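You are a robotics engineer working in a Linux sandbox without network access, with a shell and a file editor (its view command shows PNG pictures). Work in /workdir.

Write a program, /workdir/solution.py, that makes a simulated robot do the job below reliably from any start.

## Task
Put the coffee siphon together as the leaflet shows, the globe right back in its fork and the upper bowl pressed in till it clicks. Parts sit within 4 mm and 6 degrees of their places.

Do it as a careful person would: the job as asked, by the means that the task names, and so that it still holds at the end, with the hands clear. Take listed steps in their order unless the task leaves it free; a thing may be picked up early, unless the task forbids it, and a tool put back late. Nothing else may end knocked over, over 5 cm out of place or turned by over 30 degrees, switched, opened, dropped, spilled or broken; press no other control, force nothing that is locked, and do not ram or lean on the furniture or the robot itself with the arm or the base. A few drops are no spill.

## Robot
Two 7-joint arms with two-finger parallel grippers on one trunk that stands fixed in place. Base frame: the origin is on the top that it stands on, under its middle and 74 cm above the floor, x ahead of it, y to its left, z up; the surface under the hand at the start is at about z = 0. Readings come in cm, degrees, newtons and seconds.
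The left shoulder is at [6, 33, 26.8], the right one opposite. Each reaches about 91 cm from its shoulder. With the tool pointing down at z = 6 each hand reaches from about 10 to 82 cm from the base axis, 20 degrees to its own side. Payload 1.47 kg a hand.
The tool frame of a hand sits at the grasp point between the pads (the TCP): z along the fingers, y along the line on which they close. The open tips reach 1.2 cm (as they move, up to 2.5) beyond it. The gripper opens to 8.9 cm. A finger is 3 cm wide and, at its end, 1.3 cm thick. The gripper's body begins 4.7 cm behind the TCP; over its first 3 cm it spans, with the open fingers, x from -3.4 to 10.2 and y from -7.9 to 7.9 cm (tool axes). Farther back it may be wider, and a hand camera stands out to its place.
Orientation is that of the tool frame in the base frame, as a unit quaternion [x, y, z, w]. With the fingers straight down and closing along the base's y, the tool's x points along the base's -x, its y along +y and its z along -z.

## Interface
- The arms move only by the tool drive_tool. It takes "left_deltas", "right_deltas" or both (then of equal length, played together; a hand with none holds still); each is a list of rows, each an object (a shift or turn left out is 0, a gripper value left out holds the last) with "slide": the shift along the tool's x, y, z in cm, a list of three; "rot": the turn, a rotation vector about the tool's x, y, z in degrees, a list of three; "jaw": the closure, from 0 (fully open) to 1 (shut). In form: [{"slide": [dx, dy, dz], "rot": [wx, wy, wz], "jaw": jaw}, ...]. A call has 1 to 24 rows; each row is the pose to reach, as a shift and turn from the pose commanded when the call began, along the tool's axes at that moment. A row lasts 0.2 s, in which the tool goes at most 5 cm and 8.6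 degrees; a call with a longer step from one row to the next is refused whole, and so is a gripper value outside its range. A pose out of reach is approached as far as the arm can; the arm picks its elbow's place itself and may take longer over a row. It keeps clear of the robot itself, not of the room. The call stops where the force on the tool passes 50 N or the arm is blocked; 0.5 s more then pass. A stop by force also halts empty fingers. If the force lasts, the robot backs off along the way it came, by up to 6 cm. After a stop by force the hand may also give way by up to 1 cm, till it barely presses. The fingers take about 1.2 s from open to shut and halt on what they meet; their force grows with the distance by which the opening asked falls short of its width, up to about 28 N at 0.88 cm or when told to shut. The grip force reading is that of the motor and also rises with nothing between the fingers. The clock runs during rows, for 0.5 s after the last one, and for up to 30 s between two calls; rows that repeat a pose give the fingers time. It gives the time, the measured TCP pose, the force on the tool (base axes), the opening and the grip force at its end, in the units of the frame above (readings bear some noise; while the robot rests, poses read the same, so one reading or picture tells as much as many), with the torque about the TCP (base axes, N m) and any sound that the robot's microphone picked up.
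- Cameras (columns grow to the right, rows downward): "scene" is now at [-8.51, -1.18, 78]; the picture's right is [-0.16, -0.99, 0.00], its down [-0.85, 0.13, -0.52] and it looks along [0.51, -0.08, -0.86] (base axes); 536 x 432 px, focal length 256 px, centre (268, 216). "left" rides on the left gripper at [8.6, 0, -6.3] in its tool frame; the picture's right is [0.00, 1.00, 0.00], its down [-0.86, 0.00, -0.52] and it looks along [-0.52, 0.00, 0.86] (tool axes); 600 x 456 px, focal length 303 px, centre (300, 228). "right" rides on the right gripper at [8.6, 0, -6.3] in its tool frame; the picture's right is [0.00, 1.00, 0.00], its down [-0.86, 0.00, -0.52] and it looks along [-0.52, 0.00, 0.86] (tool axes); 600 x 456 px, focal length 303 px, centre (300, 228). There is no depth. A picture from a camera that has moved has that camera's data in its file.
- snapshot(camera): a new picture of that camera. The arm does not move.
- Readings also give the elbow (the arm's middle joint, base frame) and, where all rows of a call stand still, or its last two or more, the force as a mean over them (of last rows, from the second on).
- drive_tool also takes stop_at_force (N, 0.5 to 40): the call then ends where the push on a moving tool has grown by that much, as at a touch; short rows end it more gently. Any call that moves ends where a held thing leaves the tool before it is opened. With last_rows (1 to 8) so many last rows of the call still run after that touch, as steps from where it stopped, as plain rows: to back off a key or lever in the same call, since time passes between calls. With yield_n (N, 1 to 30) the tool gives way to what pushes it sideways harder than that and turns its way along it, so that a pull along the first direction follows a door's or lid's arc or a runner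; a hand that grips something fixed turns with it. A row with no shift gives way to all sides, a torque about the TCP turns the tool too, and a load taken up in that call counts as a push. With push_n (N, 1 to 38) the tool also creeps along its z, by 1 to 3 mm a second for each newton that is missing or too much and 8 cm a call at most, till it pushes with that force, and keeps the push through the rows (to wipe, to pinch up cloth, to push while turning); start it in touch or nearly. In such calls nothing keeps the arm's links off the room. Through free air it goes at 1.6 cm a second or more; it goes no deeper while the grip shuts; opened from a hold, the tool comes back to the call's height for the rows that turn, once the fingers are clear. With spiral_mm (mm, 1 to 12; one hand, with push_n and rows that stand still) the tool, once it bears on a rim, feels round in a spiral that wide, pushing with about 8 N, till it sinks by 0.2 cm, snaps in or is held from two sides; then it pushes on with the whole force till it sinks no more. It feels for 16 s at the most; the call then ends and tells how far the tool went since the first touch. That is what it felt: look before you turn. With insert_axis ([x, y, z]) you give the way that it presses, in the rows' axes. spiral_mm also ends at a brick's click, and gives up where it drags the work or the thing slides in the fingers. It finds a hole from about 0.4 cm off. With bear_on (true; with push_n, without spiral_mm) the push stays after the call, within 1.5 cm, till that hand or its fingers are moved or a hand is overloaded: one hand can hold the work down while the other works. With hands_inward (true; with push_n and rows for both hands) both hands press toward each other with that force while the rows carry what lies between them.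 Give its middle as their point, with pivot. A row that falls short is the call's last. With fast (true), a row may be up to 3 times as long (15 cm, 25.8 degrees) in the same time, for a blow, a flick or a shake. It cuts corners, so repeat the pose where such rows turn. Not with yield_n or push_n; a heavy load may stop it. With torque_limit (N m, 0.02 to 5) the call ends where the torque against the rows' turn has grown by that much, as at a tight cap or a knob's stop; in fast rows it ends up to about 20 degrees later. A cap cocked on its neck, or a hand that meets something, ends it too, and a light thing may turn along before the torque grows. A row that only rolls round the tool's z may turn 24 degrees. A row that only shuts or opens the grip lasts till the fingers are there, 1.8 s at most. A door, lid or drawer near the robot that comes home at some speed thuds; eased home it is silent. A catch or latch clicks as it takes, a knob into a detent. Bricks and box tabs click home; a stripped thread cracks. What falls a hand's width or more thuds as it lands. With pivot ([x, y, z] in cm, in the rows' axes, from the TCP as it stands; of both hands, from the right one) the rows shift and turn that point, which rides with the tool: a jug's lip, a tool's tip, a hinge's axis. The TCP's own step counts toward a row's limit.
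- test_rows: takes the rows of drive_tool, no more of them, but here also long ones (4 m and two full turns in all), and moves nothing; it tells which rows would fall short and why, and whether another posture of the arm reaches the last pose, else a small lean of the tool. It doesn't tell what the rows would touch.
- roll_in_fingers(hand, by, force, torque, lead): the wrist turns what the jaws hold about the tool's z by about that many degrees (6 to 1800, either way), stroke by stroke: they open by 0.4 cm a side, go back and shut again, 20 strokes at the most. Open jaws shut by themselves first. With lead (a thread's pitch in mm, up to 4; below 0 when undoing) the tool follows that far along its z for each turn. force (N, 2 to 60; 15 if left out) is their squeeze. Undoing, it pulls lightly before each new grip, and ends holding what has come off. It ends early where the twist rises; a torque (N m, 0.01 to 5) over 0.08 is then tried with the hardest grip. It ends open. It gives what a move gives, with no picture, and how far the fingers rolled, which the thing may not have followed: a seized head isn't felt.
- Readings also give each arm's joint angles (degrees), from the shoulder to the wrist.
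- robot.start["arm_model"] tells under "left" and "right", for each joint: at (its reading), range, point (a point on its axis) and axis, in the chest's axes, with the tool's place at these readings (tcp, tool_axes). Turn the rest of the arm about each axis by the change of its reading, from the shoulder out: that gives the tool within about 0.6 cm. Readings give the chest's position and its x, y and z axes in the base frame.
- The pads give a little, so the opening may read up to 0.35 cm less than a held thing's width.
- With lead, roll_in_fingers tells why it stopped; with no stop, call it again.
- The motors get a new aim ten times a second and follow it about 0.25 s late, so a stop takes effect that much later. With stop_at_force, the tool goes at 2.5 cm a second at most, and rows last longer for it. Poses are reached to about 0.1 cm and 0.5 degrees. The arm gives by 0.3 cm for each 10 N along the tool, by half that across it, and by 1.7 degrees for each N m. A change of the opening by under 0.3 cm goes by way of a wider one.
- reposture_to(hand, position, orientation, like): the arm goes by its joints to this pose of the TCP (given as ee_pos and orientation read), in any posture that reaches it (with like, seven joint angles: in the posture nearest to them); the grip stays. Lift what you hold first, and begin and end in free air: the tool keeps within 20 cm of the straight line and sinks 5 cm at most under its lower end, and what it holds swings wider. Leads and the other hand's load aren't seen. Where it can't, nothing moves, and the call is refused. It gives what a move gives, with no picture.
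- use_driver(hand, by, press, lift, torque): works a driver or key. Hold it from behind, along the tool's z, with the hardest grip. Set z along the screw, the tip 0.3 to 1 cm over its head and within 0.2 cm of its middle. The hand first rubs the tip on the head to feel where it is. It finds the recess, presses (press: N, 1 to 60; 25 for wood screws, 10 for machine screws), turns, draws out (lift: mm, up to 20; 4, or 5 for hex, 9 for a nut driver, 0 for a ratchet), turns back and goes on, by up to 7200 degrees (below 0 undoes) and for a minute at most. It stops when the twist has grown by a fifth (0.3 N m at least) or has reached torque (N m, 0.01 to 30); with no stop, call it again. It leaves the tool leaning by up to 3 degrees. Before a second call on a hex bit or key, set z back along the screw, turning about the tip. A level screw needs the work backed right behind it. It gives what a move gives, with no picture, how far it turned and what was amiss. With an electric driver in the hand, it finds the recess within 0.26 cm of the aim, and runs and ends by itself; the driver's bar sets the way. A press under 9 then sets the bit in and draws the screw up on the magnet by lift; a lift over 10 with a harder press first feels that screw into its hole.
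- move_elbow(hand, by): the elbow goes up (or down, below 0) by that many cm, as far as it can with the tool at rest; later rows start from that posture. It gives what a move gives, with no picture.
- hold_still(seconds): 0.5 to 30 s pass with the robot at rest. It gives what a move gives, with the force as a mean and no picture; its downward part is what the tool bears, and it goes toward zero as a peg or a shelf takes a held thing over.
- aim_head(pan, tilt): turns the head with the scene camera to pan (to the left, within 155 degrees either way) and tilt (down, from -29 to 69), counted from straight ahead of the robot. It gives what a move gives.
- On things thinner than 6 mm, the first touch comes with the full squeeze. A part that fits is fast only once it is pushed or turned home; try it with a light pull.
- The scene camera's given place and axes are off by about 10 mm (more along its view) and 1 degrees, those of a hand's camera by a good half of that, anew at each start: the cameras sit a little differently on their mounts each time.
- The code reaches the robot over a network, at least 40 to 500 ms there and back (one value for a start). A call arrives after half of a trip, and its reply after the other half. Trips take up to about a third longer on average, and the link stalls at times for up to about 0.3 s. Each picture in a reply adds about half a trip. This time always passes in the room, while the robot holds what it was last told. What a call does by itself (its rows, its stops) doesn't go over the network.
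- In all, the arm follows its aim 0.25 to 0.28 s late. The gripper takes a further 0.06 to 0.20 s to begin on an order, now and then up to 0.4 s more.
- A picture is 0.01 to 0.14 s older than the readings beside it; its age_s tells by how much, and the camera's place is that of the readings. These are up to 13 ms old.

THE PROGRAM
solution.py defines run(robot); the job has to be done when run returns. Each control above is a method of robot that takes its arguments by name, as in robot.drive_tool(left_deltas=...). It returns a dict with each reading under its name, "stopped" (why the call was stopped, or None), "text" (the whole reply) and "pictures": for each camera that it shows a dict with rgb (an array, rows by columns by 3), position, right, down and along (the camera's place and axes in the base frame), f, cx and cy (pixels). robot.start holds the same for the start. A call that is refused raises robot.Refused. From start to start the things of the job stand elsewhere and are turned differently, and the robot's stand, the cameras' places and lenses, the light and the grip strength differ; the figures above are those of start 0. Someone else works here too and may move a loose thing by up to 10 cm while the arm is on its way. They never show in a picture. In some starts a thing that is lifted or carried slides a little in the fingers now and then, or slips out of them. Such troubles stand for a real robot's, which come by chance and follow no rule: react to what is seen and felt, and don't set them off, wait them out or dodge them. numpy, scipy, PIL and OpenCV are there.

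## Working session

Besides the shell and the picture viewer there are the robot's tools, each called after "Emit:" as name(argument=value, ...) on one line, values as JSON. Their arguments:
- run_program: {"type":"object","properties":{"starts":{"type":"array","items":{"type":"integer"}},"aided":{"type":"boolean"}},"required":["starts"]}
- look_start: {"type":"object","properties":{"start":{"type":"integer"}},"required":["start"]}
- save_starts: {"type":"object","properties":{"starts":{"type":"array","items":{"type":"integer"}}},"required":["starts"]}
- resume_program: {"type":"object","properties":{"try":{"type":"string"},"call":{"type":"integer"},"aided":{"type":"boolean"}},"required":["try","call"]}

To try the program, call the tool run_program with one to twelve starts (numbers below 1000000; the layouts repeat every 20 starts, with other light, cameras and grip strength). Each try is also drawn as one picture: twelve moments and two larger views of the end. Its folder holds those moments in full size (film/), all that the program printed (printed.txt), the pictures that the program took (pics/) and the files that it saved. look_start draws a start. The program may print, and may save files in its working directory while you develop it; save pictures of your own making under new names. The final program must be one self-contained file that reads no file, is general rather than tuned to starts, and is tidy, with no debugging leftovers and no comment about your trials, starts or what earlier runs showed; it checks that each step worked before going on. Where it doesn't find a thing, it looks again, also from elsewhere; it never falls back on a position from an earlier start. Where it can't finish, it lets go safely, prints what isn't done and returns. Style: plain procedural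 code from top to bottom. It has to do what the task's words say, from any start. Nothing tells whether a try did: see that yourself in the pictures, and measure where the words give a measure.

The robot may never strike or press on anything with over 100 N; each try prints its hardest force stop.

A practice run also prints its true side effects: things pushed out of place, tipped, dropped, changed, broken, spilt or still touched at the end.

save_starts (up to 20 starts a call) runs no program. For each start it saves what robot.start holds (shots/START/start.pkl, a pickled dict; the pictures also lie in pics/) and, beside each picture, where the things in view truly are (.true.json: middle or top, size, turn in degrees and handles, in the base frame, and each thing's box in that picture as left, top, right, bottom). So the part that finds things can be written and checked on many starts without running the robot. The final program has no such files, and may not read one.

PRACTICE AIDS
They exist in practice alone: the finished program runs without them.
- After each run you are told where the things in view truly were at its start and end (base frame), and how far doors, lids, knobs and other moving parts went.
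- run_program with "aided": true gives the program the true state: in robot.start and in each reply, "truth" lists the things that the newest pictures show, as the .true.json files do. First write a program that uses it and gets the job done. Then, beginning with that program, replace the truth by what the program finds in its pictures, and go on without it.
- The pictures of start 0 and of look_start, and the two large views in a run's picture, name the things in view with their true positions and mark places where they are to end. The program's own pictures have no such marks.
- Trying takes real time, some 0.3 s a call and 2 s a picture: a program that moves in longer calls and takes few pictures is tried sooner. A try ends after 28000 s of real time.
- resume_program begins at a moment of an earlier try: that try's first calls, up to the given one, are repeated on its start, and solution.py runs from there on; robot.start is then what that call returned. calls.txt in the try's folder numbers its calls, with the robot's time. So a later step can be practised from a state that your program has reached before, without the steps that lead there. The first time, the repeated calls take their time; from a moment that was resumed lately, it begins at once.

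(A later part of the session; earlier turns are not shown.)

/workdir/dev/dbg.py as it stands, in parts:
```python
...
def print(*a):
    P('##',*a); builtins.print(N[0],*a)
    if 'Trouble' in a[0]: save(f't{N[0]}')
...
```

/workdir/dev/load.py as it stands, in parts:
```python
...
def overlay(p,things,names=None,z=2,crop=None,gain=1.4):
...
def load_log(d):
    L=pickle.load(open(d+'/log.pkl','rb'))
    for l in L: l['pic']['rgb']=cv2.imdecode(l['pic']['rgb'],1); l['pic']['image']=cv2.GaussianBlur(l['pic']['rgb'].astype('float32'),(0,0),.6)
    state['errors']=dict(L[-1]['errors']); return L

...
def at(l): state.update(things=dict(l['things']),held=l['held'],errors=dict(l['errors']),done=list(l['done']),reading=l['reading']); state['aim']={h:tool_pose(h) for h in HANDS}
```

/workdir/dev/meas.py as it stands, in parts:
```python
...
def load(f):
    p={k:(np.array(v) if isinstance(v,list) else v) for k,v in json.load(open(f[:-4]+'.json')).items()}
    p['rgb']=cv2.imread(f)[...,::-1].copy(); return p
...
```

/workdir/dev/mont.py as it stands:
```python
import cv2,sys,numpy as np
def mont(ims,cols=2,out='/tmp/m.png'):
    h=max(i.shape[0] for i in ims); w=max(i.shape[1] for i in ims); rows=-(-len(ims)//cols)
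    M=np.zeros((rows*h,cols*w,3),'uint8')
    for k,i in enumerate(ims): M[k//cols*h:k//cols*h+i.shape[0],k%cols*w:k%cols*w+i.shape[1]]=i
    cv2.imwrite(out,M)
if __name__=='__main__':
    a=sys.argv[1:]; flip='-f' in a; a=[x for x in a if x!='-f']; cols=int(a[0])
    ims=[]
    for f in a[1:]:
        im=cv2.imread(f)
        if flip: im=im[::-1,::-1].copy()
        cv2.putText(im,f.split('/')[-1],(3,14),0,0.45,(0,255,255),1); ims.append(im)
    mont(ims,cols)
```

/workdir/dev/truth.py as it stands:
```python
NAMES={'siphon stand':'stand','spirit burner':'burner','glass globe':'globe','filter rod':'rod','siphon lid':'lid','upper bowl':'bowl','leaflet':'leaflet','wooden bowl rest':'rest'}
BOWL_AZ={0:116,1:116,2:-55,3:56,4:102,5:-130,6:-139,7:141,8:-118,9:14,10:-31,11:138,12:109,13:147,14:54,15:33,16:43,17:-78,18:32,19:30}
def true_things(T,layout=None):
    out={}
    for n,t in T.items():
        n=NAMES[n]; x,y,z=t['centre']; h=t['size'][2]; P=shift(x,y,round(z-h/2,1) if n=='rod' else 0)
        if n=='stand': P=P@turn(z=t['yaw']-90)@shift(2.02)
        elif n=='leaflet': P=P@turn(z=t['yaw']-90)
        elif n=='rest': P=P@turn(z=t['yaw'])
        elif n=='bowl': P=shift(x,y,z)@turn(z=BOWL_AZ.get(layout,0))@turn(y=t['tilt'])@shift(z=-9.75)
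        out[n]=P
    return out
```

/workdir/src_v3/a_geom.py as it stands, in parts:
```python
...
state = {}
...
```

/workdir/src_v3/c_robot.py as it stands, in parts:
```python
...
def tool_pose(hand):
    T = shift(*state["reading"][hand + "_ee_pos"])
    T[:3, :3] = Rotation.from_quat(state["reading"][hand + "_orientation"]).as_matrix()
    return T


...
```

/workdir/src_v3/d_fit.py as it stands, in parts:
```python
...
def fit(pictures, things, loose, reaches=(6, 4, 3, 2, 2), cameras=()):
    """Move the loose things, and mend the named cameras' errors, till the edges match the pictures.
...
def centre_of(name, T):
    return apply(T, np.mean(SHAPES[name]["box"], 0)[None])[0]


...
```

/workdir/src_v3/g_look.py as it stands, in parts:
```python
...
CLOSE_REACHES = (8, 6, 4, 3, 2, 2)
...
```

```bash
cd /workdir; sed -n '24,37p;59,100p' runs/024_start80/log.txt | cut -c1-260; grep -h "measure" runs/024_*/log.txt runs/020_*/log.txt | awk '{print $5,$6,$7}' | sed 's/[:\/]/ /g' | awk '{k=$3" "$2" "$1; v[k]=v[k]" "$4} END{for(k in v) print k, v[k]}' | sort
```

```text
[157 t303 p40]   in_place globe True 2 globe:0.68/226 [-0.04 -0.02 -0.04] 0.6 err[0.09 0.15 0.02] tilt 0.6/0
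[167 t322 p42] INSTALL bowl real 519
[167 t322 p42]  take bowl left cost 8.0 tilt 90 w 5.7
[176 t346 p44]   confirm bowl:0.66/154 rod:0.76/12 [ 0.06  0.06 -0.06] err[ 0.14  0.03 -0.09] tilt 85.6/86
[179 t351 p45]   confirm bowl:0.73/153 rod:0.00/0 [-0.02  0.03  0.04] err[ 0.12  0.06 -0.05] tilt 85.2/86
[182 t361 p45]   lifted w3.05 g28.3 F[-0.3, -0.3, -1.1] M[-0.05, -0.02, 0.02] z12.3
[188 t375 p46]   brought 0.0 [ 54.   -17.43   0.56] w3.01 g27.9 F[-0.3, -0.4, -0.8] M[0.02, 0.01, 0.0] z12.78
[190 t381 p46]     drive_tool left w3.01 g27.7 F[0.6, -0.2, 0.8] M[-0.01, -0.01, 0.01] z4.05 stopped in row 6 (left hand): the force on the tool changed by as much as was asked; the c []
[197 t397 p47]  aside ('bowl', 'bowl', inf) True
[197 t397 p47]  take bowl right cost 3.5 tilt 75 w 8.4
[205 t415 p49]   confirm bowl:0.54/118 [0.01 0.43 0.05] err[ 0.04  0.16 -0.03] tilt 80.8/79
[208 t421 p50]   confirm bowl:0.60/100 [-0.01  0.05  0.  ] err[ 0.04  0.21 -0.02] tilt 81.3/79
[211 t431 p50]   lifted w5.92 g27.1 F[0.3, -0.2, -1.2] M[-0.01, 0.02, -0.01] z11.86
[217 t443 p51]   brought 0.0 0 w5.9 g27.5 F[-0.2, 0.3, -0.4] M[-0.03, -0.05, -0.02] z36.81
[365 t720 p87] survey ['burner', 'globe'] stand[ 36.4 -17.6   8.9]@0 rest[26.9  6.6  5.2]@0 leaflet[ 39.5 -48.5  13.3]@0 burner[ 38.  -18.8   3.7]@0 lid[46.2  5.4  1.5]@0 globe[ 38.  -18.9  12.6]@0 rod[24.1 10.1 12. ]@0 bowl[ 37.6 -19.   40.5]@0 real 1293
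[368 t727 p88]   brought 0.0 0 w5.9 g28.1 F[0.3, -1.0, 0.0] M[0.03, -0.03, 0.03] z36.39
[384 t753 p93]   measure True 3 bowl:0.33/313 globe:0.69/187 slid [-1.14  0.01  0.11 14.45] host [ 0.   -0.04 -0.03] err[ 0.36 -0.38  0.32] tilt 14.5/21
[389 t765 p93]     drive_tool right w5.9 g27.6 F[-0.2, -0.8, 1.2] M[0.04, 0.01, -0.02] z34.09 stopped in row 4 (right hand): the force on the tool changed by as much as was asked; the  []
[390 t767 p93]   insert False w5.9 g27.7 F[-0.2, -0.8, 0.9] M[0.03, 0.01, -0.02] z34.09 off [ 0.01 -0.06  9.8  -0.33 -0.18]
[398 t780 p95]   brought 0.0 0 w5.9 g27.8 F[0.0, -0.3, -0.7] M[-0.01, -0.03, 0.01] z37.27
[417 t810 p100]   measure True 3 bowl:0.59/269 globe:0.70/204 slid [-0.51  0.08 -0.33  4.22] host [0.02 0.03 0.01] err[ 0.05 -0.01 -0.04] tilt 4.4/7
[426 t824 p102]   measure True 2 bowl:0.65/215 globe:0.68/189 slid [ 0.02 -0.    0.02  0.15] host [-0.01 -0.04 -0.02] err[ 0.03 -0.02 -0.08] tilt 0.3/2
[431 t834 p102]     drive_tool right w5.9 g27.3 F[-0.4, -0.1, 0.8] M[-0.11, -0.01, 0.04] z24.87 stopped in row 15 (right hand): the force on the tool changed by as much as was asked; the ['heard: snap']
[433 t838 p102]     drive_tool right w5.9 g27.9 F[-0.5, 0.0, 2.7] M[-0.08, 0.04, 0.03] z24.87 None []
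[434 t839 p102]     drive_tool right w5.9 g27.7 F[1.3, 0.9, 7.9] M[-0.16, 0.09, 0.0] z24.86 None []
[435 t840 p102]     drive_tool right w5.9 g27.3 F[-0.3, -0.1, 2.7] M[-0.11, 0.1, 0.03] z24.86 None []
[435 t840 p102]   insert True w5.9 g27.3 F[-0.3, -0.1, 2.7] M[-0.11, 0.1, 0.03] z24.86 off [ 0.12  0.02  0.01  0.14 -0.12]
[441 t850 p104]   follow_globe 2 stand:0.65/593 globe:0.65/136 creep 0.16
[441 t850 p104]   in_place bowl True 2 bowl:0.61/223 [ 0.01 -0.09 -0.06] 0.4 err[ 0.12 -0.07 -0.09] tilt 0.4/0
[450 t868 p106]  PUSH 59 creep 0.16
[456 t884 p107]     drive_tool right w0.0 g21.7 F[0.3, 0.1, 1.0] M[-0.01, 0.0, 0.0] z17.84 stopped in row 15 (right hand): the force on the tool changed by as much as was asked; the []
[479 t922 p113]   follow_globe 2 stand:0.68/763 globe:0.53/145 creep -0.07
[479 t922 p113] INSTALL rod real 1584
[479 t922 p113]  take rod right cost 1.6 tilt -0 w 3.9
[487 t937 p115]   confirm rod:0.57/55 [-0.04 -0.    0.  ] err[ 0.07  0.02 -0.05] tilt 0.0/0
[490 t941 p116]   confirm rod:0.58/62 [-0.01 -0.   -0.  ] err[ 0.06  0.02 -0.05] tilt 0.0/0
[493 t951 p116]   lifted w1.29 g27.7 F[-0.5, -0.1, -0.7] M[-0.02, -0.01, -0.03] z27.28
[497 t958 p117]   brought 0.0 300 w1.21 g27.5 F[0.0, -0.3, -0.5] M[0.04, 0.01, -0.04] z43.16
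[514 t985 p122]   measure True 3 rod:0.60/225 bowl:0.63/262 slid [ 0.03  0.01 -0.08 -1.68] host [0.03 0.06 0.04] err[0.03 0.02 0.35] tilt 1.7/2
[522 t997 p124]   measure True 2 rod:0.55/124 bowl:0.62/168 slid [ 0.05  0.01 -0.06 -0.14] host [-0.04  0.    0.01] err[-0.02  0.05  0.26] tilt 0.3/0
[527 t1007 p124]   insert True w1.21 g27.5 F[-0.4, -0.3, -0.4] M[0.0, 0.03, 0.02] z29.89 off [ 0.05  0.07 -1.13  0.31 -0.21]
[533 t1016 p126]   follow_globe 2 stand:0.68/543 globe:0.66/115 creep -0.02
[533 t1016 p126]   in_place rod True 2 rod:0.67/104 [ 0.01 -0.07 -0.04] 0.9 err[ 0.05  0.06 -0.05] tilt 0.9/0
[541 t1032 p128] INSTALL lid real 1729
[541 t1032 p128]  take lid right cost 1.8 tilt -0 w 4.4
[547 t1041 p130]   confirm lid:0.92/79 [-0.06  0.03  0.  ] err[-0.01  0.1  -0.05] tilt 0.0/0
[550 t1046 p131]   confirm lid:0.91/81 [ 0. -0.  0.] err[-0.01  0.1  -0.05] tilt 0.0/0
[553 t1055 p131]   lifted w1.87 g28.1 F[0.0, -0.4, -0.2] M[-0.01, 0.02, -0.02] z12.19
[557 t1062 p132]   brought 0.0 330 w1.87 g27.4 F[0.0, -0.7, -0.9] M[0.0, -0.01, -0.03] z37.49
[573 t1087 p137]   measure True 3 lid:0.77/136 bowl:0.62/279 slid [-0.02 -0.07  0.14 -0.03] host [ 0.02 -0.06  0.01] err[0.05 0.05 0.11] tilt 0.1/0
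[582 t1098 p139]   measure True 2 lid:0.74/87 bowl:0.61/179 slid [ 0.    0.01 -0.    0.04] host [-0.02 -0.01  0.01] err[ 0.   -0.01  0.07] tilt 0.3/0
[587 t1106 p139]     drive_tool right w1.87 g27.9 F[-0.7, -0.3, 0.5] M[0.0, -0.03, 0.01] z31.41 stopped in row 9 (right hand): the force on the tool changed by as much as was asked; the  []
[588 t1109 p139]   insert True w1.87 g27.4 F[0.2, 0.6, -0.2] M[0.04, -0.03, -0.03] z31.41 off [-0.06  0.04  0.05 -0.02  0.1 ]
[594 t1118 p141]   follow_globe 2 stand:0.72/513 globe:0.61/131 creep -0.04
[594 t1118 p141]   in_place lid True 2 lid:0.79/155 [-0.01  0.02  0.05] 0.3 err[0.06 0.01 0.06] tilt 0.3/0
[616 t1155 p148]   in_place burner True 2 burner:0.50/102 [-0.02  0.23 -0.24] 1.1 err[ 0.1   0.12 -0.18] tilt 1.1/0
bowl 2 False  0.31
bowl 2 True  0.61 0.59 0.61 0.57 0.60 0.52 0.67 0.66 0.55 0.63 0.64 0.65
bowl 3 False  0.29
bowl 3 True  0.73 0.59 0.59 0.62 0.65 0.62 0.64 0.62 0.53 0.64 0.60 0.33 0.34 0.37 0.33 0.59
burner 2 True  0.75 0.68 0.73 0.80 0.76 0.76 0.75 0.56 0.71 0.81 0.68 0.63
burner 3 True  0.66 0.63 0.69 0.80 0.81 0.72 0.76 0.68 0.70 0.77 0.67 0.66
globe 2 True  0.68 0.68 0.67 0.71 0.68 0.70 0.72 0.71 0.66 0.66 0.67 0.68
globe 3 True  0.64 0.68 0.58 0.63 0.67 0.64 0.66 0.69 0.57 0.65 0.67 0.65
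lid 2 True  0.76 0.78 0.80 0.72 0.61 0.63 0.76 0.63 0.83 0.76 0.76 0.74
lid 3 True  0.73 0.74 0.79 0.71 0.65 0.65 0.75 0.35 0.77 0.77 0.75 0.74 0.77
rod 2 True  0.49 0.58 0.41 0.62 0.57 0.62 0.66 0.61 0.56 0.60 0.53 0.55
rod 3 True  0.17 0.59 0.53 0.56 0.58 0.68 0.58 0.57 0.51 0.57 0.57 0.60grep: runs/020_*/log.txt: No such file or directory
```

```bash
cd /workdir; cat > /tmp/v.py <<'E'
exec(open('/workdir/dev/load.py').read())
L=load_log('runs/024_start80')
for k,l in enumerate(L[40:92],40): print(k,l['pic']['camera'],l['held'] and l['held'][1],l['truth']['bowl']['centre'],l['truth']['bowl']['tilt'])
ims=[]
for k in (51,53,54,55,63,64,70,71,78):
    at(L[k]); ims.append(cv2.resize(overlay(L[k]['pic'],L[k]['things'],['bowl'],z=1),(500,380)))
cv2.imwrite('/tmp/o.png',np.vstack([np.hstack(ims[i:i+3]) for i in (0,3,6)]))
E
python3 /tmp/v.py
```

```text
40 scene None [24.9, -5.0, 2.8] 86
41 scene None [24.9, -5.0, 2.8] 86
42 scene None [24.9, -5.0, 2.8] 86
43 left None [24.9, -5.0, 2.8] 86
44 left None [24.9, -5.0, 2.8] 86
45 scene bowl [24.9, -5.1, 10.8] 86
46 scene None [53.9, -26.7, 2.5] 79
47 scene None [53.9, -26.7, 2.5] 79
48 right None [53.9, -26.7, 2.5] 79
49 right None [53.9, -26.7, 2.5] 79
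50 scene bowl [54.0, -27.2, 10.5] 79
51 right bowl [33.3, -15.5, 32.1] 63
52 scene bowl [33.3, -15.5, 32.1] 63
53 left bowl [33.3, -15.5, 32.1] 63
54 scene bowl [33.3, -15.5, 32.1] 63
55 left bowl [33.3, -15.5, 32.1] 63
56 scene bowl [33.3, -15.5, 32.1] 63
57 scene bowl [33.3, -15.5, 32.1] 63
58 right bowl [33.4, -15.5, 32.1] 63
59 scene bowl [33.4, -15.5, 32.1] 63
60 left bowl [33.4, -15.5, 32.1] 63
61 scene bowl [33.4, -15.5, 32.1] 63
62 left bowl [33.4, -15.5, 32.1] 63
63 right bowl [33.4, -15.6, 25.0] 75
64 left bowl [33.4, -15.6, 25.0] 75
65 scene bowl [33.4, -15.7, 35.5] 75
66 scene bowl [33.4, -15.7, 35.5] 75
67 right bowl [33.3, -15.6, 33.4] 75
68 scene bowl [33.3, -15.6, 33.4] 75
69 left bowl [34.4, -16.4, 30.9] 44
70 scene bowl [34.4, -16.4, 30.9] 44
71 left bowl [34.4, -16.4, 31.0] 45
72 scene bowl [35.3, -17.0, 31.3] 34
73 scene bowl [35.3, -17.0, 31.3] 34
74 right bowl [35.4, -17.0, 29.1] 34
75 scene bowl [35.4, -17.0, 29.1] 34
76 left bowl [35.4, -17.0, 29.1] 34
77 scene bowl [35.4, -17.0, 29.1] 34
78 left bowl [35.4, -17.0, 29.1] 34
79 scene bowl [36.8, -18.1, 30.7] 21
80 scene bowl [36.5, -18.2, 39.8] 21
81 left bowl [36.5, -18.2, 39.8] 21
82 right bowl [36.5, -18.2, 39.8] 21
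83 left bowl [36.5, -18.2, 39.8] 21
84 left bowl [36.5, -18.2, 39.8] 21
85 left bowl [36.5, -18.2, 39.8] 21
86 left bowl [36.5, -18.2, 39.8] 21
87 scene bowl [36.5, -18.2, 39.8] 21
88 right bowl [36.9, -18.1, 28.7] 21
89 scene bowl [36.9, -18.1, 28.7] 21
90 left bowl [36.9, -18.1, 28.7] 21
91 scene bowl [36.9, -18.1, 28.7] 21
```

View /tmp/o.png

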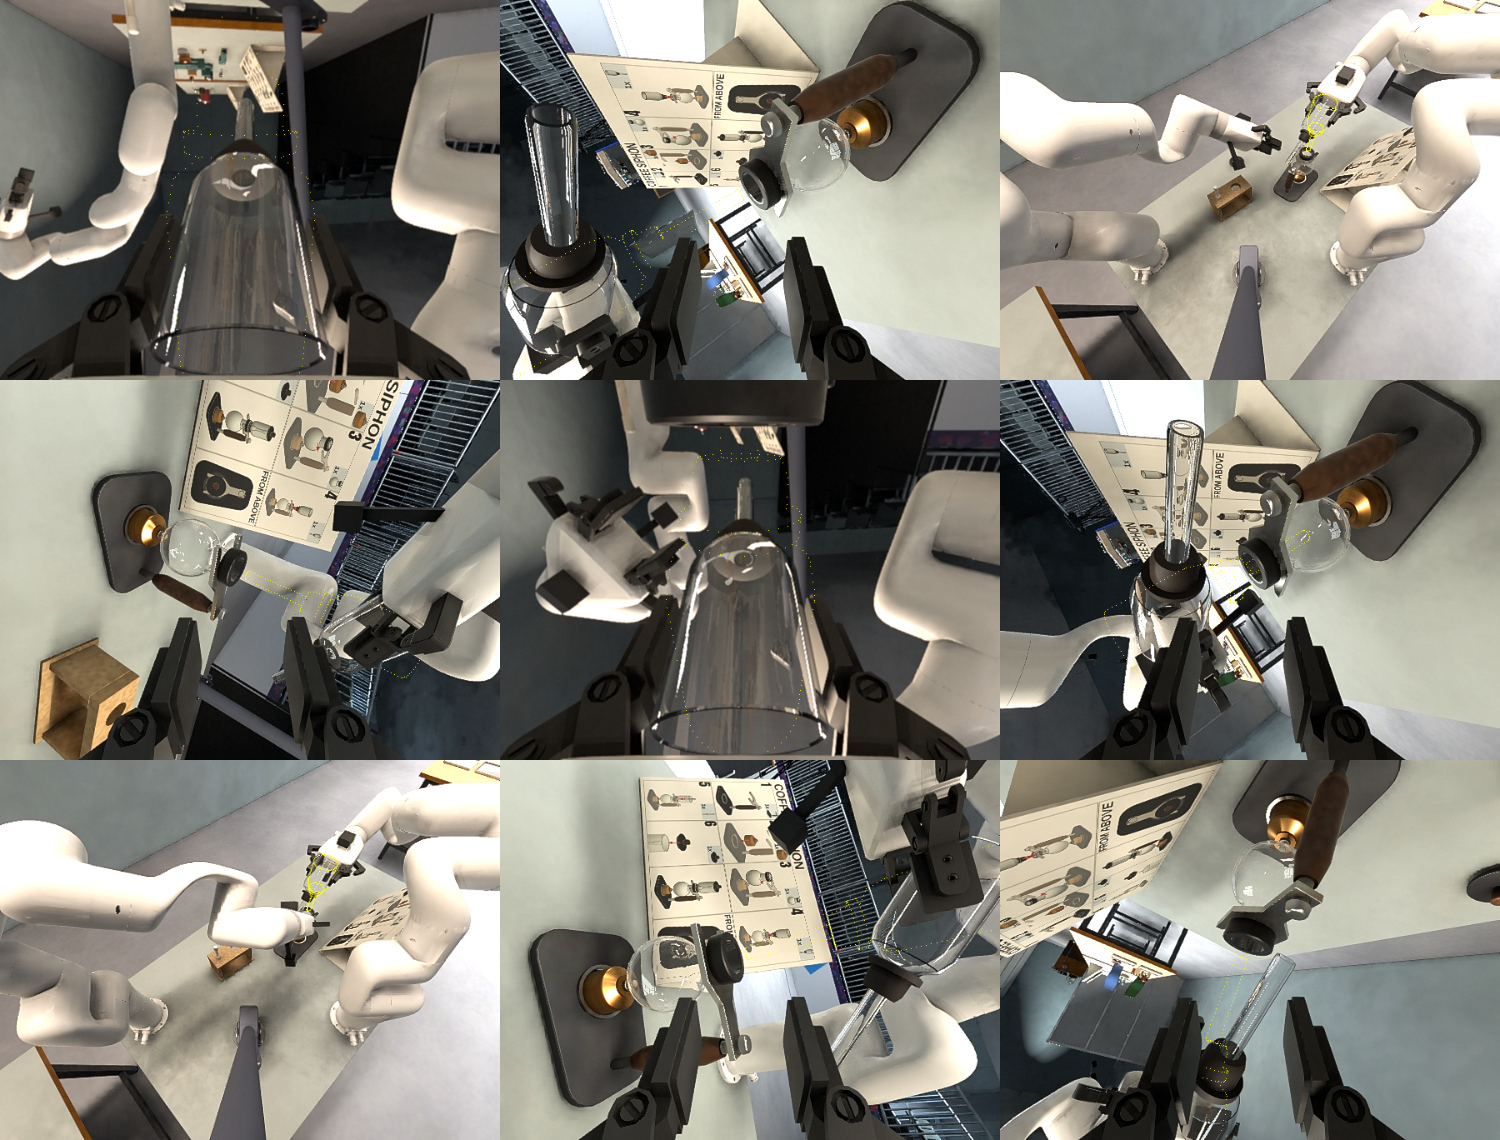

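```bash
cd /workdir; sed -n '40,52p' runs/024_start75/log.txt | cut -c1-260; grep -h "out of reach\|REFUSED\|POSTURE" runs/024_*/log.txt | cut -c1-250; cat > /tmp/v.py <<'E'
exec(open('/workdir/dev/load.py').read())
L=load_log('runs/024_start69')
ims=[]
for k in (65,):
    at(L[k]); ims.append(overlay(L[k]['pic'],L[k]['things'],['rod','rest'],z=2,gain=1)); print(L[k]['pic']['camera'],L[k]['truth']['rod'],centre_of('rod',L[k]['things']['rod']))
cv2.imwrite('/tmp/o.png',np.hstack(ims))
E
python3 /tmp/v.py
```

```text
[276 t470 p60]   recognise bowl True 5 bowl:0.28/293
[276 t470 p60]   examined bowl [14.06 -8.31  2.75] bowl:0.28/293 err[-0.04 -0.11 -0.05] tilt 77.7/77 [14.1, -8.2, 2.8]
[276 t470 p60] survey ['burner', 'globe'] stand[ 37.8 -18.4   8.9]@0 rest[19.  -2.2  5.2]@0 leaflet[ 36.6 -53.   13.3]@0 burner[ 36.5 -19.9   3.7]@0 lid[36.4 10.7  1.5]@0 globe[ 36.5 -19.9  12.5]@0 rod[16.   1.2 12. ]@0 bowl[14.1 -8.3  2.7]@78 real 759
[276 t470 p60] INSTALL bowl real 759
[276 t470 p60]  take bowl left cost 13.3 tilt 70 w 5.7
[285 t512 p62]   confirm bowl:0.64/126 rod:0.00/0 [-0.09 -0.1   0.02] err[-0.12 -0.21 -0.03] tilt 76.2/77
[288 t516 p63]   confirm bowl:0.66/132 rod:0.00/0 [ 0.04  0.02 -0.02] err[-0.08 -0.19 -0.05] tilt 75.7/77
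[291 t526 p63]   lifted w3.05 g27.7 F[-0.2, -0.4, -0.5] M[0.0, 0.04, -0.02] z11.71
[298 t537 p64]   brought 1.9 [ 46.21 -38.29   0.56] w3.05 g27.6 F[0.2, 0.2, -0.2] M[-0.04, 0.05, -0.04] z12.59
[300 t543 p64]     drive_tool left w3.05 g28.6 F[-0.3, 0.5, -0.4] M[-0.02, 0.01, -0.02] z3.71 stopped in row 6 (left hand): the force on the tool changed by as much as was asked; the c []
[307 t556 p65]  aside ('bowl', 'bowl', inf) True
[307 t556 p65]  take bowl right cost 2.6 tilt 75 w 8.4
[314 t567 p67]   confirm bowl:0.70/120 [-0.44  0.28  0.17] err[ 0.01 -0.18  0.09] tilt 80.7/79
[340 t535 p88] REFUSED left [ 17. -51.  30. 149. -33.  40.   8.] [ 39. -76.  22. 163. -89.  21.  61.] sink 0.0 dev 2.3 self 8.4 [37.39 10.14 38.88] [25.15  5.46 48.02]  it found no way there; nothing moved
[324 t573 p84] POSTURE off left [ -4. -25. -23. 130. -74. -77.  49.] [   1.  -56.  -13.  142.  102.   55. -118.]
[64 t110 p15] POSTURE off left [  -7.  -56.    6.  130. -136.  -37.  136.] [ 66. -76. -15. 152. -70.  47.  50.]
[66 t115 p15] REFUSED left [ -24.   -1.   13.  153. -114.  -73.   30.] [ -43.   26.   27.  165. -103.  -91.  -23.] sink 0.0 dev 1.4 self 4.7 [28.19 13.18 24.49] [27.36 14.98 30.2 ]  it found no way there; nothing moved
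[67 t118 p15] POSTURE off left [  90.  -62.  -98.  151. -148.  -40.   48.] [ -33.   12.   20.  159. -109.  -82.    3.]
[185 t314 p44] REFUSED right [-27. -46. -11. 120. -14.  85.  56.] [-13. -44.   5. 122. -62.  31.  41.] sink 0.0 dev 7.4 self 13.7 [ 25.32 -56.66  46.34] [ 45.26 -42.2   69.08]  it found no way there; nothing moved
[198 t333 p46]     drive_tool right w3.1 g28.0 F[-0.9, -1.1, -0.7] M[0.04, 0.01, 0.0] z4.4 None ["right hand out of reach, approached as far as the arm can: row 3 (row 3: the arm would meet the robot's body; short by 1.1 cm and 0.0 degrees)"]
[128 t203 p29] REFUSED right [-36. -20.  49. 135.  17.  60.  44.] [-36. -55.  10. 110.  27. 105.  15.] sink 0.0 dev 5.9 self 7.6 [ 43.84 -22.44  20.11] [ 28.11 -27.82  53.31]  it found no way there; nothing moved
[148 t238 p33] POSTURE off left [  -5.  -70.    9.  141. -148.  -38.   88.] [ 96. -92.  -7. 161. -77.  86.  -3.]
[71 t131 p15] REFUSED left [ 76.   7.  10. 124. -86.  73.  96.] [ 82.  15.   9. 125. -81.  65.  89.] sink 0.0 dev 0.3 self 1.9 [ 30.73 -14.87  26.88] [ 23.8  -16.95  17.04]  it found no way there; nothing moved
[122 t244 p28] REFUSED right [106. -11. -48. 115. 122. -18.  99.] [ 93.   7. -45.  92.  82.  28. 104.] sink 0.0 dev 3.8 self 15.4 [46.15  6.28 37.94] [45.89 22.2  54.77]  it found no way there; nothing moved
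[58 t112 p13] REFUSED right [-43.   0.  43. 108. -61.  10.  92.] [ -56.  -11.   45.  103. -114.  -40.   95.] sink 0.0 dev 5.9 self 14.2 [ 71.13 -30.89  46.36] [ 58.81 -20.93  48.26]  it found no way there; nothing moved
[58 t112 p13] REFUSED right [-43.   0.  43. 108. -61.  10.  92.] [-50.  -5.  44. 105. -87. -15.  94.] sink 0.0 dev 1.5 self 17.7 [ 71.13 -30.89  46.36] [ 67.25 -24.16  52.43]  it found no way there; nothing moved
[60 t114 p13] REFUSED right [-46.  -5.  40. 106. -84. -15.  90.] [ -56.  -11.   45.  103. -114.  -40.   95.] sink 0.0 dev 1.6 self 14.2 [ 67.29 -24.15  52.43] [ 58.81 -20.93  48.26]  it found no way there; nothing moved
[264 t460 p60] POSTURE off right [-25. -34.  -1. 124. -71.  52.  37.] [-58. -38.  18. 127. -52.  35.  27.]
right {'name': 'filter rod', 'centre': [16.6, 2.9, 12.1], 'size': [2.1, 2.1, 12.3], 'yaw': 148.0, 'tilt': 0, 'foot_top_z': [5.9, 18.2]} [16.75  3.33 12.05]
```

View /tmp/o.png

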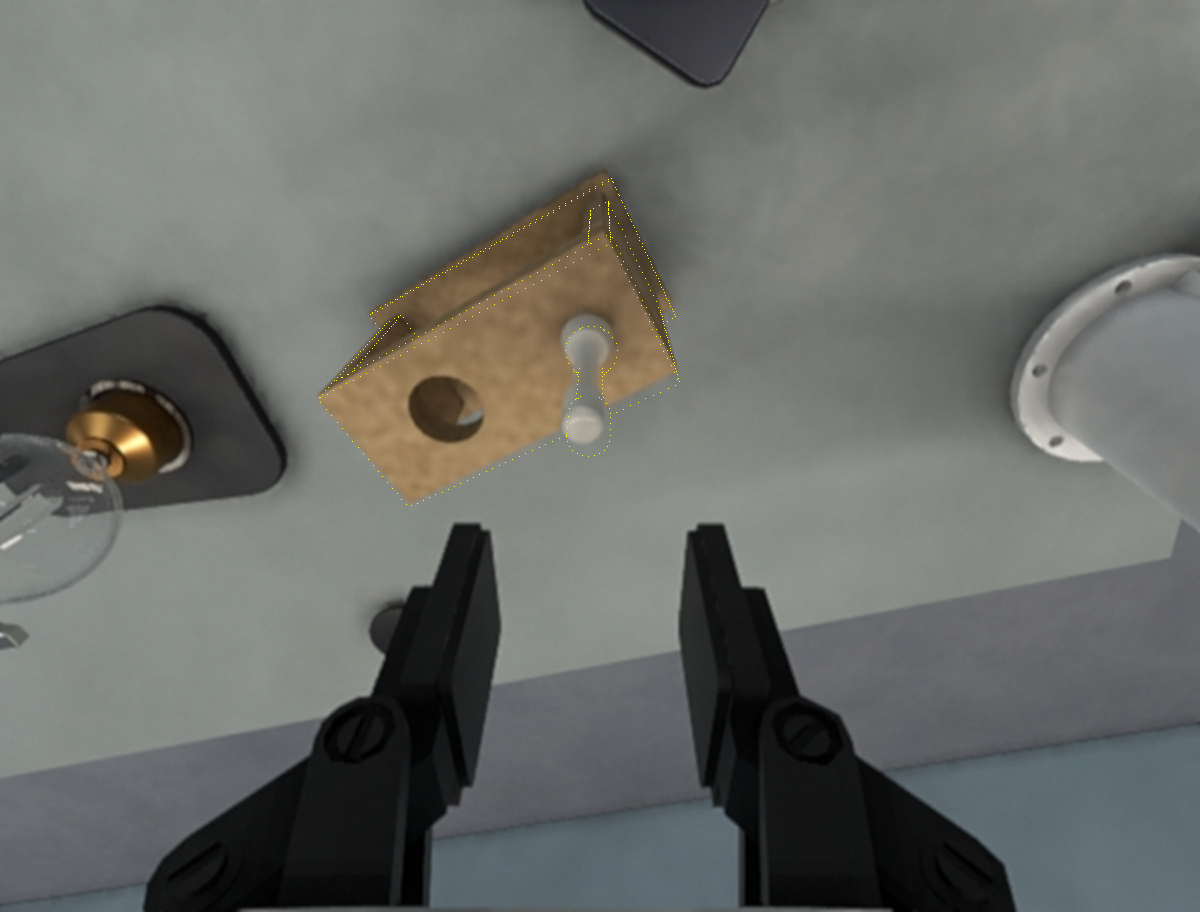

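```bash
cd /workdir; cat > /tmp/v.py <<'E'
exec(open('/workdir/dev/load.py').read())
import collections
R=collections.defaultdict(list)
for d in sorted(glob.glob('runs/024_*')):
    L=load_log(d); last=None
    if d.endswith('69'):
        for k,l in enumerate(L):
            c=l['truth'].get('rest',{}).get('centre')
            if c!=last: print(k,l['held'] and l['held'][1],c,l['truth'].get('bowl',{}).get('centre'))
            last=c
    for k,l in enumerate(L):
        if l['held'] and l['pic']['camera']==l['held'][0]:
            at(l); h,n,hold=l['held']; tool=tool_pose(h)
            th,s=fit([l['pic']],state['things'],{n:(tool,np.array([0.4, 0.08, 0.4, 0.3, 3, 0.3]))},CLOSE_REACHES)
            R[n].append(f"{d[-2:]}:{s[n][0]:.2f}/{s[n][1]:.0f}")
    del L
for n in R: print(n,' '.join(R[n]))
E
python3 /tmp/v.py
```

```text
0 None [20.6, 0.8, 5.2] [25.1, 5.4, 2.7]
46 bowl [20.5, 0.6, 5.2] [27.2, 8.9, 10.7]
47 bowl [20.4, 0.6, 5.2] [37.7, -16.4, 29.5]
burner 69:0.85/71 69:0.84/71 69:0.83/71 70:0.83/73 70:0.84/74 71:0.75/75 71:0.77/75 71:0.80/73 71:0.85/73 71:0.77/75 71:0.76/75 71:0.85/75 71:0.85/75 72:0.85/70 72:0.75/70 73:0.87/74 73:0.84/74 74:0.73/71 74:0.73/71 74:0.81/72 75:0.83/70 75:0.80/70 75:0.80/71 76:0.81/76 76:0.85/78 77:0.85/69 77:0.85/69 78:0.82/69 78:0.82/69 79:0.30/74 79:0.35/74 79:0.78/80 79:0.78/80 80:0.75/73 80:0.77/73
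globe 69:0.74/134 69:0.74/123 70:0.75/130 70:0.78/128 71:0.73/132 71:0.76/127 72:0.78/133 72:0.79/120 73:0.76/131 73:0.78/125 74:0.76/133 74:0.76/129 75:0.73/136 75:0.79/129 76:0.71/135 76:0.75/133 77:0.70/134 77:0.75/128 78:0.75/131 78:0.82/120 79:0.77/134 79:0.77/132 80:0.65/141 80:0.71/132 80:0.71/133
bowl 69:0.89/63 69:0.90/63 69:0.78/63 69:0.79/63 70:0.70/101 70:0.70/101 70:0.74/101 71:0.68/110 71:0.68/109 72:0.74/92 72:0.73/88 73:0.60/104 73:0.63/105 74:0.60/110 74:0.64/105 75:0.71/88 75:0.76/85 76:0.76/90 76:0.83/88 77:0.67/94 77:0.68/91 78:0.67/108 78:0.69/101 79:0.64/103 79:0.61/97 80:0.37/93 80:0.41/94 80:0.38/117 80:0.32/120 80:0.50/97 80:0.51/111 80:0.56/110 80:0.56/113 80:0.69/114
rod 69:0.43/68 69:0.42/69 70:0.65/71 70:0.62/70 71:0.47/73 71:0.56/72 72:0.52/69 72:0.63/71 73:0.48/72 73:0.60/72 74:0.77/71 74:0.69/72 75:0.58/71 75:0.65/74 76:0.61/71 76:0.59/71 77:0.42/66 77:0.53/69 78:0.55/71 78:0.67/71 79:0.58/73 79:0.64/74 80:0.58/66 80:0.60/67
lid 69:0.94/41 69:0.92/41 70:0.99/41 70:0.95/41 71:0.98/40 71:0.93/40 72:0.92/43 72:0.90/44 73:0.96/40 73:0.92/41 74:0.99/40 74:0.92/41 75:0.94/41 75:0.94/41 75:0.93/40 75:0.93/40 76:0.97/40 76:0.97/40 76:0.95/39 77:0.96/43 77:0.96/43 77:0.90/43 77:0.90/43 78:0.97/40 78:0.97/40 78:0.93/39 79:0.33/42 79:0.96/39 80:0.96/40 80:0.86/41
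```

```bash
cd /workdir; grep -v "recognise\|in_place\|seems" runs/024_start79/log.txt | cut -c1-240 | sed -n '1,32p;60,90p'; cat > /tmp/v.py <<'E'
exec(open('/workdir/dev/load.py').read())
L=load_log('runs/024_start79'); ims=[]
for k,l in enumerate(L):
    if l['held'] and l['pic']['camera']==l['held'][0] and l['held'][1] in('burner','lid'):
        at(l); n=l['held'][1]; print(k,n,l['truth'][n]['centre'],l['truth'][n]['tilt'],centre_of(n,l['things'][n]))
        ims.append(cv2.resize(overlay(l['pic'],l['things'],[n],z=1,gain=1.2),(500,380)))
cv2.imwrite('/tmp/o.png',np.vstack([np.hstack(ims[i:i+3]) for i in (0,3)]))
E
python3 /tmp/v.py
```

```text
[43 t60 p9] survey [] stand[ 44.1 -15.2   8.8]@0 rest[28.2  5.2  5.2]@0 leaflet[ 48.6 -60.6  13.3]@0 burner[57.  -1.8  2.3]@0 lid[31.2 19.7  1.5]@0 globe[ 55.4 -26.6   5.6]@0 bowl[37.9  0.1  2.5]@79 rod[25.8  8.9 12. ]@0 real 104
[43 t60 p9] INSTALL burner real 104
[43 t60 p9]  aside ('burner', 'burner', inf) False
[43 t60 p9]  aside ('bowl', 'burner', inf) False
[43 t60 p9]  take globe right cost 6.1 tilt -0 w 7.5
[49 t95 p11]   confirm globe:0.63/154 [-0.01 -0.05  0.  ] err[-0.08 -0.05 -0.01] tilt 0.0/0
[52 t99 p12]   confirm globe:0.69/154 [ 0.02  0.03 -0.  ] err[-0.05 -0.02 -0.01] tilt 0.0/0
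[55 t108 p12]   lifted w4.97 g20.5 F[-0.2, 0.2, -1.5] M[0.0, 0.02, 0.01] z20.05
[58 t112 p13] REFUSED right [-43.   0.  43. 108. -61.  10.  92.] [ -56.  -11.   45.  103. -114.  -40.   95.] sink 0.0 dev 5.9 self 14.2 [ 71.13 -30.89  46.36] [ 58.81 -20.93  48.26]  it found no way there; nothing moved
[58 t112 p13] REFUSED right [-43.   0.  43. 108. -61.  10.  92.] [-50.  -5.  44. 105. -87. -15.  94.] sink 0.0 dev 1.5 self 17.7 [ 71.13 -30.89  46.36] [ 67.25 -24.16  52.43]  it found no way there; nothing moved
[60 t114 p13] REFUSED right [-46.  -5.  40. 106. -84. -15.  90.] [ -56.  -11.   45.  103. -114.  -40.   95.] sink 0.0 dev 1.6 self 14.2 [ 67.29 -24.15  52.43] [ 58.81 -20.93  48.26]  it found no way there; nothing moved
[64 t120 p13]   brought 0.0 [ 30.   -33.    -0.02] w4.88 g19.4 F[-0.6, 0.1, -0.9] M[-0.01, -0.01, 0.03] z20.95
[66 t126 p13]     drive_tool right w4.88 g20.2 F[-0.8, 0.3, 1.1] M[0.04, 0.03, 0.01] z12.19 stopped in row 5 (right hand): the force on the tool changed by as much as was asked; the  []
[74 t140 p14]  aside ('globe', 'burner', inf) True
[74 t140 p14]  take burner right cost 6.1 tilt 42 w 7.5
[81 t150 p16]   confirm burner:0.86/95 [ 0.08 -0.14 -0.  ] err[ 0.09 -0.13  0.  ] tilt 0.0/0
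[84 t154 p17]   confirm burner:0.87/91 [-0.   -0.01  0.  ] err[ 0.09 -0.14  0.  ] tilt 0.0/0
[87 t162 p17]   lifted w4.88 g20.3 F[0.4, -0.1, -0.4] M[-0.01, 0.01, 0.0] z11.55
[92 t171 p18]   brought 2.1 97.5 w4.88 g20.3 F[0.3, 0.4, -1.5] M[-0.03, -0.04, 0.0] z10.21
[93 t174 p18]     drive_tool right w0.0 g16.4 F[0.2, 0.6, 0.1] M[0.04, 0.02, 0.01] z6.12 stopped in row 3 (right hand): the held thing left the tool; the commanded pose is now the []
[94 t176 p18] ## Trouble: the burner is no longer in the fingers.
[150 t271 p30]   examined burner [ 48.71 -21.63   3.01] burner:0.71/123 err[-0.09 -0.03  0.01] tilt 23.3/23 [48.8, -21.6, 3.0]
[166 t301 p33]   examined globe [ 29.61 -33.58   5.5 ] globe:0.22/267 err[-0.09 -0.08 -0.1 ] tilt 0.4/0 [29.7, -33.5, 5.6]
[166 t301 p33] survey [] stand[ 44.1 -15.2   8.8]@0 rest[28.2  5.2  5.2]@0 leaflet[ 48.7 -60.6  13.3]@0 lid[31.2 19.7  1.5]@0 bowl[37.9  0.1  2.4]@79 rod[25.8  8.9 12. ]@0 burner[ 48.7 -21.6   3. ]@23 globe[ 29.6 -33.6   5.5]@0 real 524
[166 t301 p33] INSTALL burner real 524
[166 t301 p33]  take burner right cost 3.3 tilt -0 w 7.5
[173 t328 p35]   confirm burner:0.81/117 [ 0.11 -0.11  0.09] err[ 0.01 -0.14  0.1 ] tilt 23.9/23
[176 t332 p36]   confirm burner:0.83/118 [ 0.05 -0.05  0.02] err[ 0.06 -0.19  0.12] tilt 24.5/23
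[179 t341 p36]   lifted w4.93 g20.7 F[-0.3, 0.3, -0.9] M[0.04, -0.03, -0.01] z12.02
[182 t344 p37]   brought 0.0 [ 57. -27.   0.] w4.93 g20.9 F[-0.8, -0.4, -1.5] M[-0.02, 0.0, -0.01] z12.18
[184 t350 p37]     drive_tool right w4.93 g20.9 F[-0.7, 0.3, 0.8] M[-0.03, 0.04, 0.0] z3.32 stopped in row 6 (right hand): the force on the tool changed by as much as was asked; the  []
[191 t361 p38]  aside ('burner', 'burner', inf) True
[368 t614 p84]   measure True 3 bowl:0.60/275 globe:0.64/235 slid [-0.23  0.05 -0.27  3.19] host [ 0.08  0.03 -0.1 ] err[-0.1  -0.04  0.07] tilt 3.4/3
[376 t624 p86]   measure True 2 bowl:0.64/222 globe:0.69/196 slid [-0.09  0.01 -0.07 -0.09] host [-0.01 -0.01  0.04] err[-0.12 -0.04 -0.1 ] tilt 0.1/0
[378 t629 p86]     drive_tool left w5.9 g20.4 F[-0.5, 0.6, -0.3] M[0.07, -0.01, 0.03] z24.53 stopped in row 15 (left hand): the force on the tool changed by as much as was asked; the  ['heard: snap']
[380 t632 p86]     drive_tool left w5.9 g20.5 F[-0.4, -0.2, 2.3] M[0.06, 0.04, -0.01] z24.53 None []
[381 t633 p86]     drive_tool left w5.9 g20.4 F[0.5, 0.4, 6.3] M[0.21, 0.05, -0.03] z24.53 None []
[382 t634 p86]     drive_tool left w5.9 g19.9 F[0.2, 0.6, 3.0] M[0.11, -0.02, 0.02] z24.53 None []
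[382 t634 p86]   insert True w5.9 g19.9 F[0.2, 0.6, 3.0] M[0.11, -0.02, 0.02] z24.53 off [ 0.01  0.06 -0.06 -0.05  0.19]
[388 t642 p88]   follow_globe 2 stand:0.65/539 globe:0.68/141 creep 0.08
[398 t655 p90] INSTALL rod real 1180
[398 t655 p90]  take rod right cost 1.6 tilt -0 w 3.9
[406 t667 p92]   confirm rod:0.57/58 lid:0.84/60 [ 0.05 -0.11 -0.  ] err[ 0.03 -0.08 -0.05] tilt 0.0/0
[409 t671 p93]   confirm rod:0.56/68 lid:0.85/66 [ 0.01  0.02 -0.  ] err[ 0.04 -0.06 -0.05] tilt 0.0/0
[412 t680 p93]   lifted w1.2 g20.5 F[-1.3, -0.9, -0.6] M[0.05, 0.02, 0.01] z27.31
[416 t685 p94]   brought 0.0 60 w1.2 g20.6 F[0.0, 0.2, 0.3] M[-0.02, -0.01, -0.03] z43.25
[433 t706 p99]   measure True 3 rod:0.57/233 bowl:0.56/303 slid [-0.05 -0.04 -0.09  0.67] host [ 0.13  0.13 -0.12] err[-0.04  0.07  0.02] tilt 0.7/0
[440 t714 p101]   measure True 2 rod:0.53/152 bowl:0.51/210 slid [ 0.03 -0.   -0.06 -0.28] host [-0.01 -0.02 -0.01] err[0.   0.06 0.01] tilt 0.5/0
[445 t723 p101]   insert True w1.2 g20.8 F[0.6, -1.2, -1.5] M[-0.06, -0.02, -0.03] z29.8 off [-0.16 -0.05 -1.03 -0.01 -0.  ]
[451 t730 p103]   follow_globe 2 stand:0.73/653 globe:0.56/154 creep 0.01
[461 t746 p105] INSTALL lid real 1314
[461 t746 p105]  take lid right cost 2.1 tilt -0 w 4.4
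[469 t756 p107]   confirm lid:0.91/80 [0.02 0.03 0.  ] err[-0.04 -0.05 -0.05] tilt 0.0/0
[472 t760 p108]   confirm lid:0.91/82 [ 0.01 -0.01  0.  ] err[-0.03 -0.06 -0.05] tilt 0.0/0
[475 t769 p108]   lifted w1.88 g21.3 F[0.7, -0.6, 0.2] M[-0.04, 0.01, -0.01] z12.1
[479 t774 p109]   brought 0.0 90 w1.88 g20.9 F[0.1, -0.3, -0.7] M[0.0, 0.04, -0.01] z37.64
[496 t794 p114]   measure True 3 lid:0.74/142 bowl:0.56/297 slid [-0.   -0.27  0.17 -1.34] host [ 0.12  0.01 -0.1 ] err[-0.03 -0.05  0.01] tilt 1.6/1
[504 t801 p116]   measure True 2 lid:0.76/92 bowl:0.54/192 slid [ 0.01  0.01  0.02 -0.04] host [ 0.03 -0.02 -0.  ] err[-0.04 -0.    0.01] tilt 0.6/1
[509 t807 p116]     drive_tool right w1.88 g20.7 F[0.2, 0.5, 0.6] M[-0.03, 0.01, 0.0] z31.35 stopped in row 9 (right hand): the force on the tool changed by as much as was asked; the  []
[510 t809 p116]   insert True w1.88 g21.8 F[0.5, 0.7, 0.0] M[-0.02, 0.04, -0.04] z31.35 off [-0.   -0.07  0.09 -0.33  0.16]
[516 t816 p118]   follow_globe 2 stand:0.73/561 globe:0.60/144 creep -0.03
[539 t846 p125] ## The siphon is put together.
[539 t846 p125] real 1445
42 burner [45.1, -19.7, 4.1] 4 [ 45.37 -19.8    4.87]
45 burner [45.1, -19.7, 4.0] 4 [ 45.37 -19.8    4.87]
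50 burner [42.7, -16.6, 4.8] 4 [ 42.61 -16.59   4.79]
53 burner [42.7, -16.6, 4.8] 4 [ 42.61 -16.59   4.79]
109 lid [42.5, -16.6, 32.1] 1 [ 42.65 -16.46  31.94]
114 lid [42.4, -16.6, 30.0] 1 [ 42.36 -16.61  30.  ]
```

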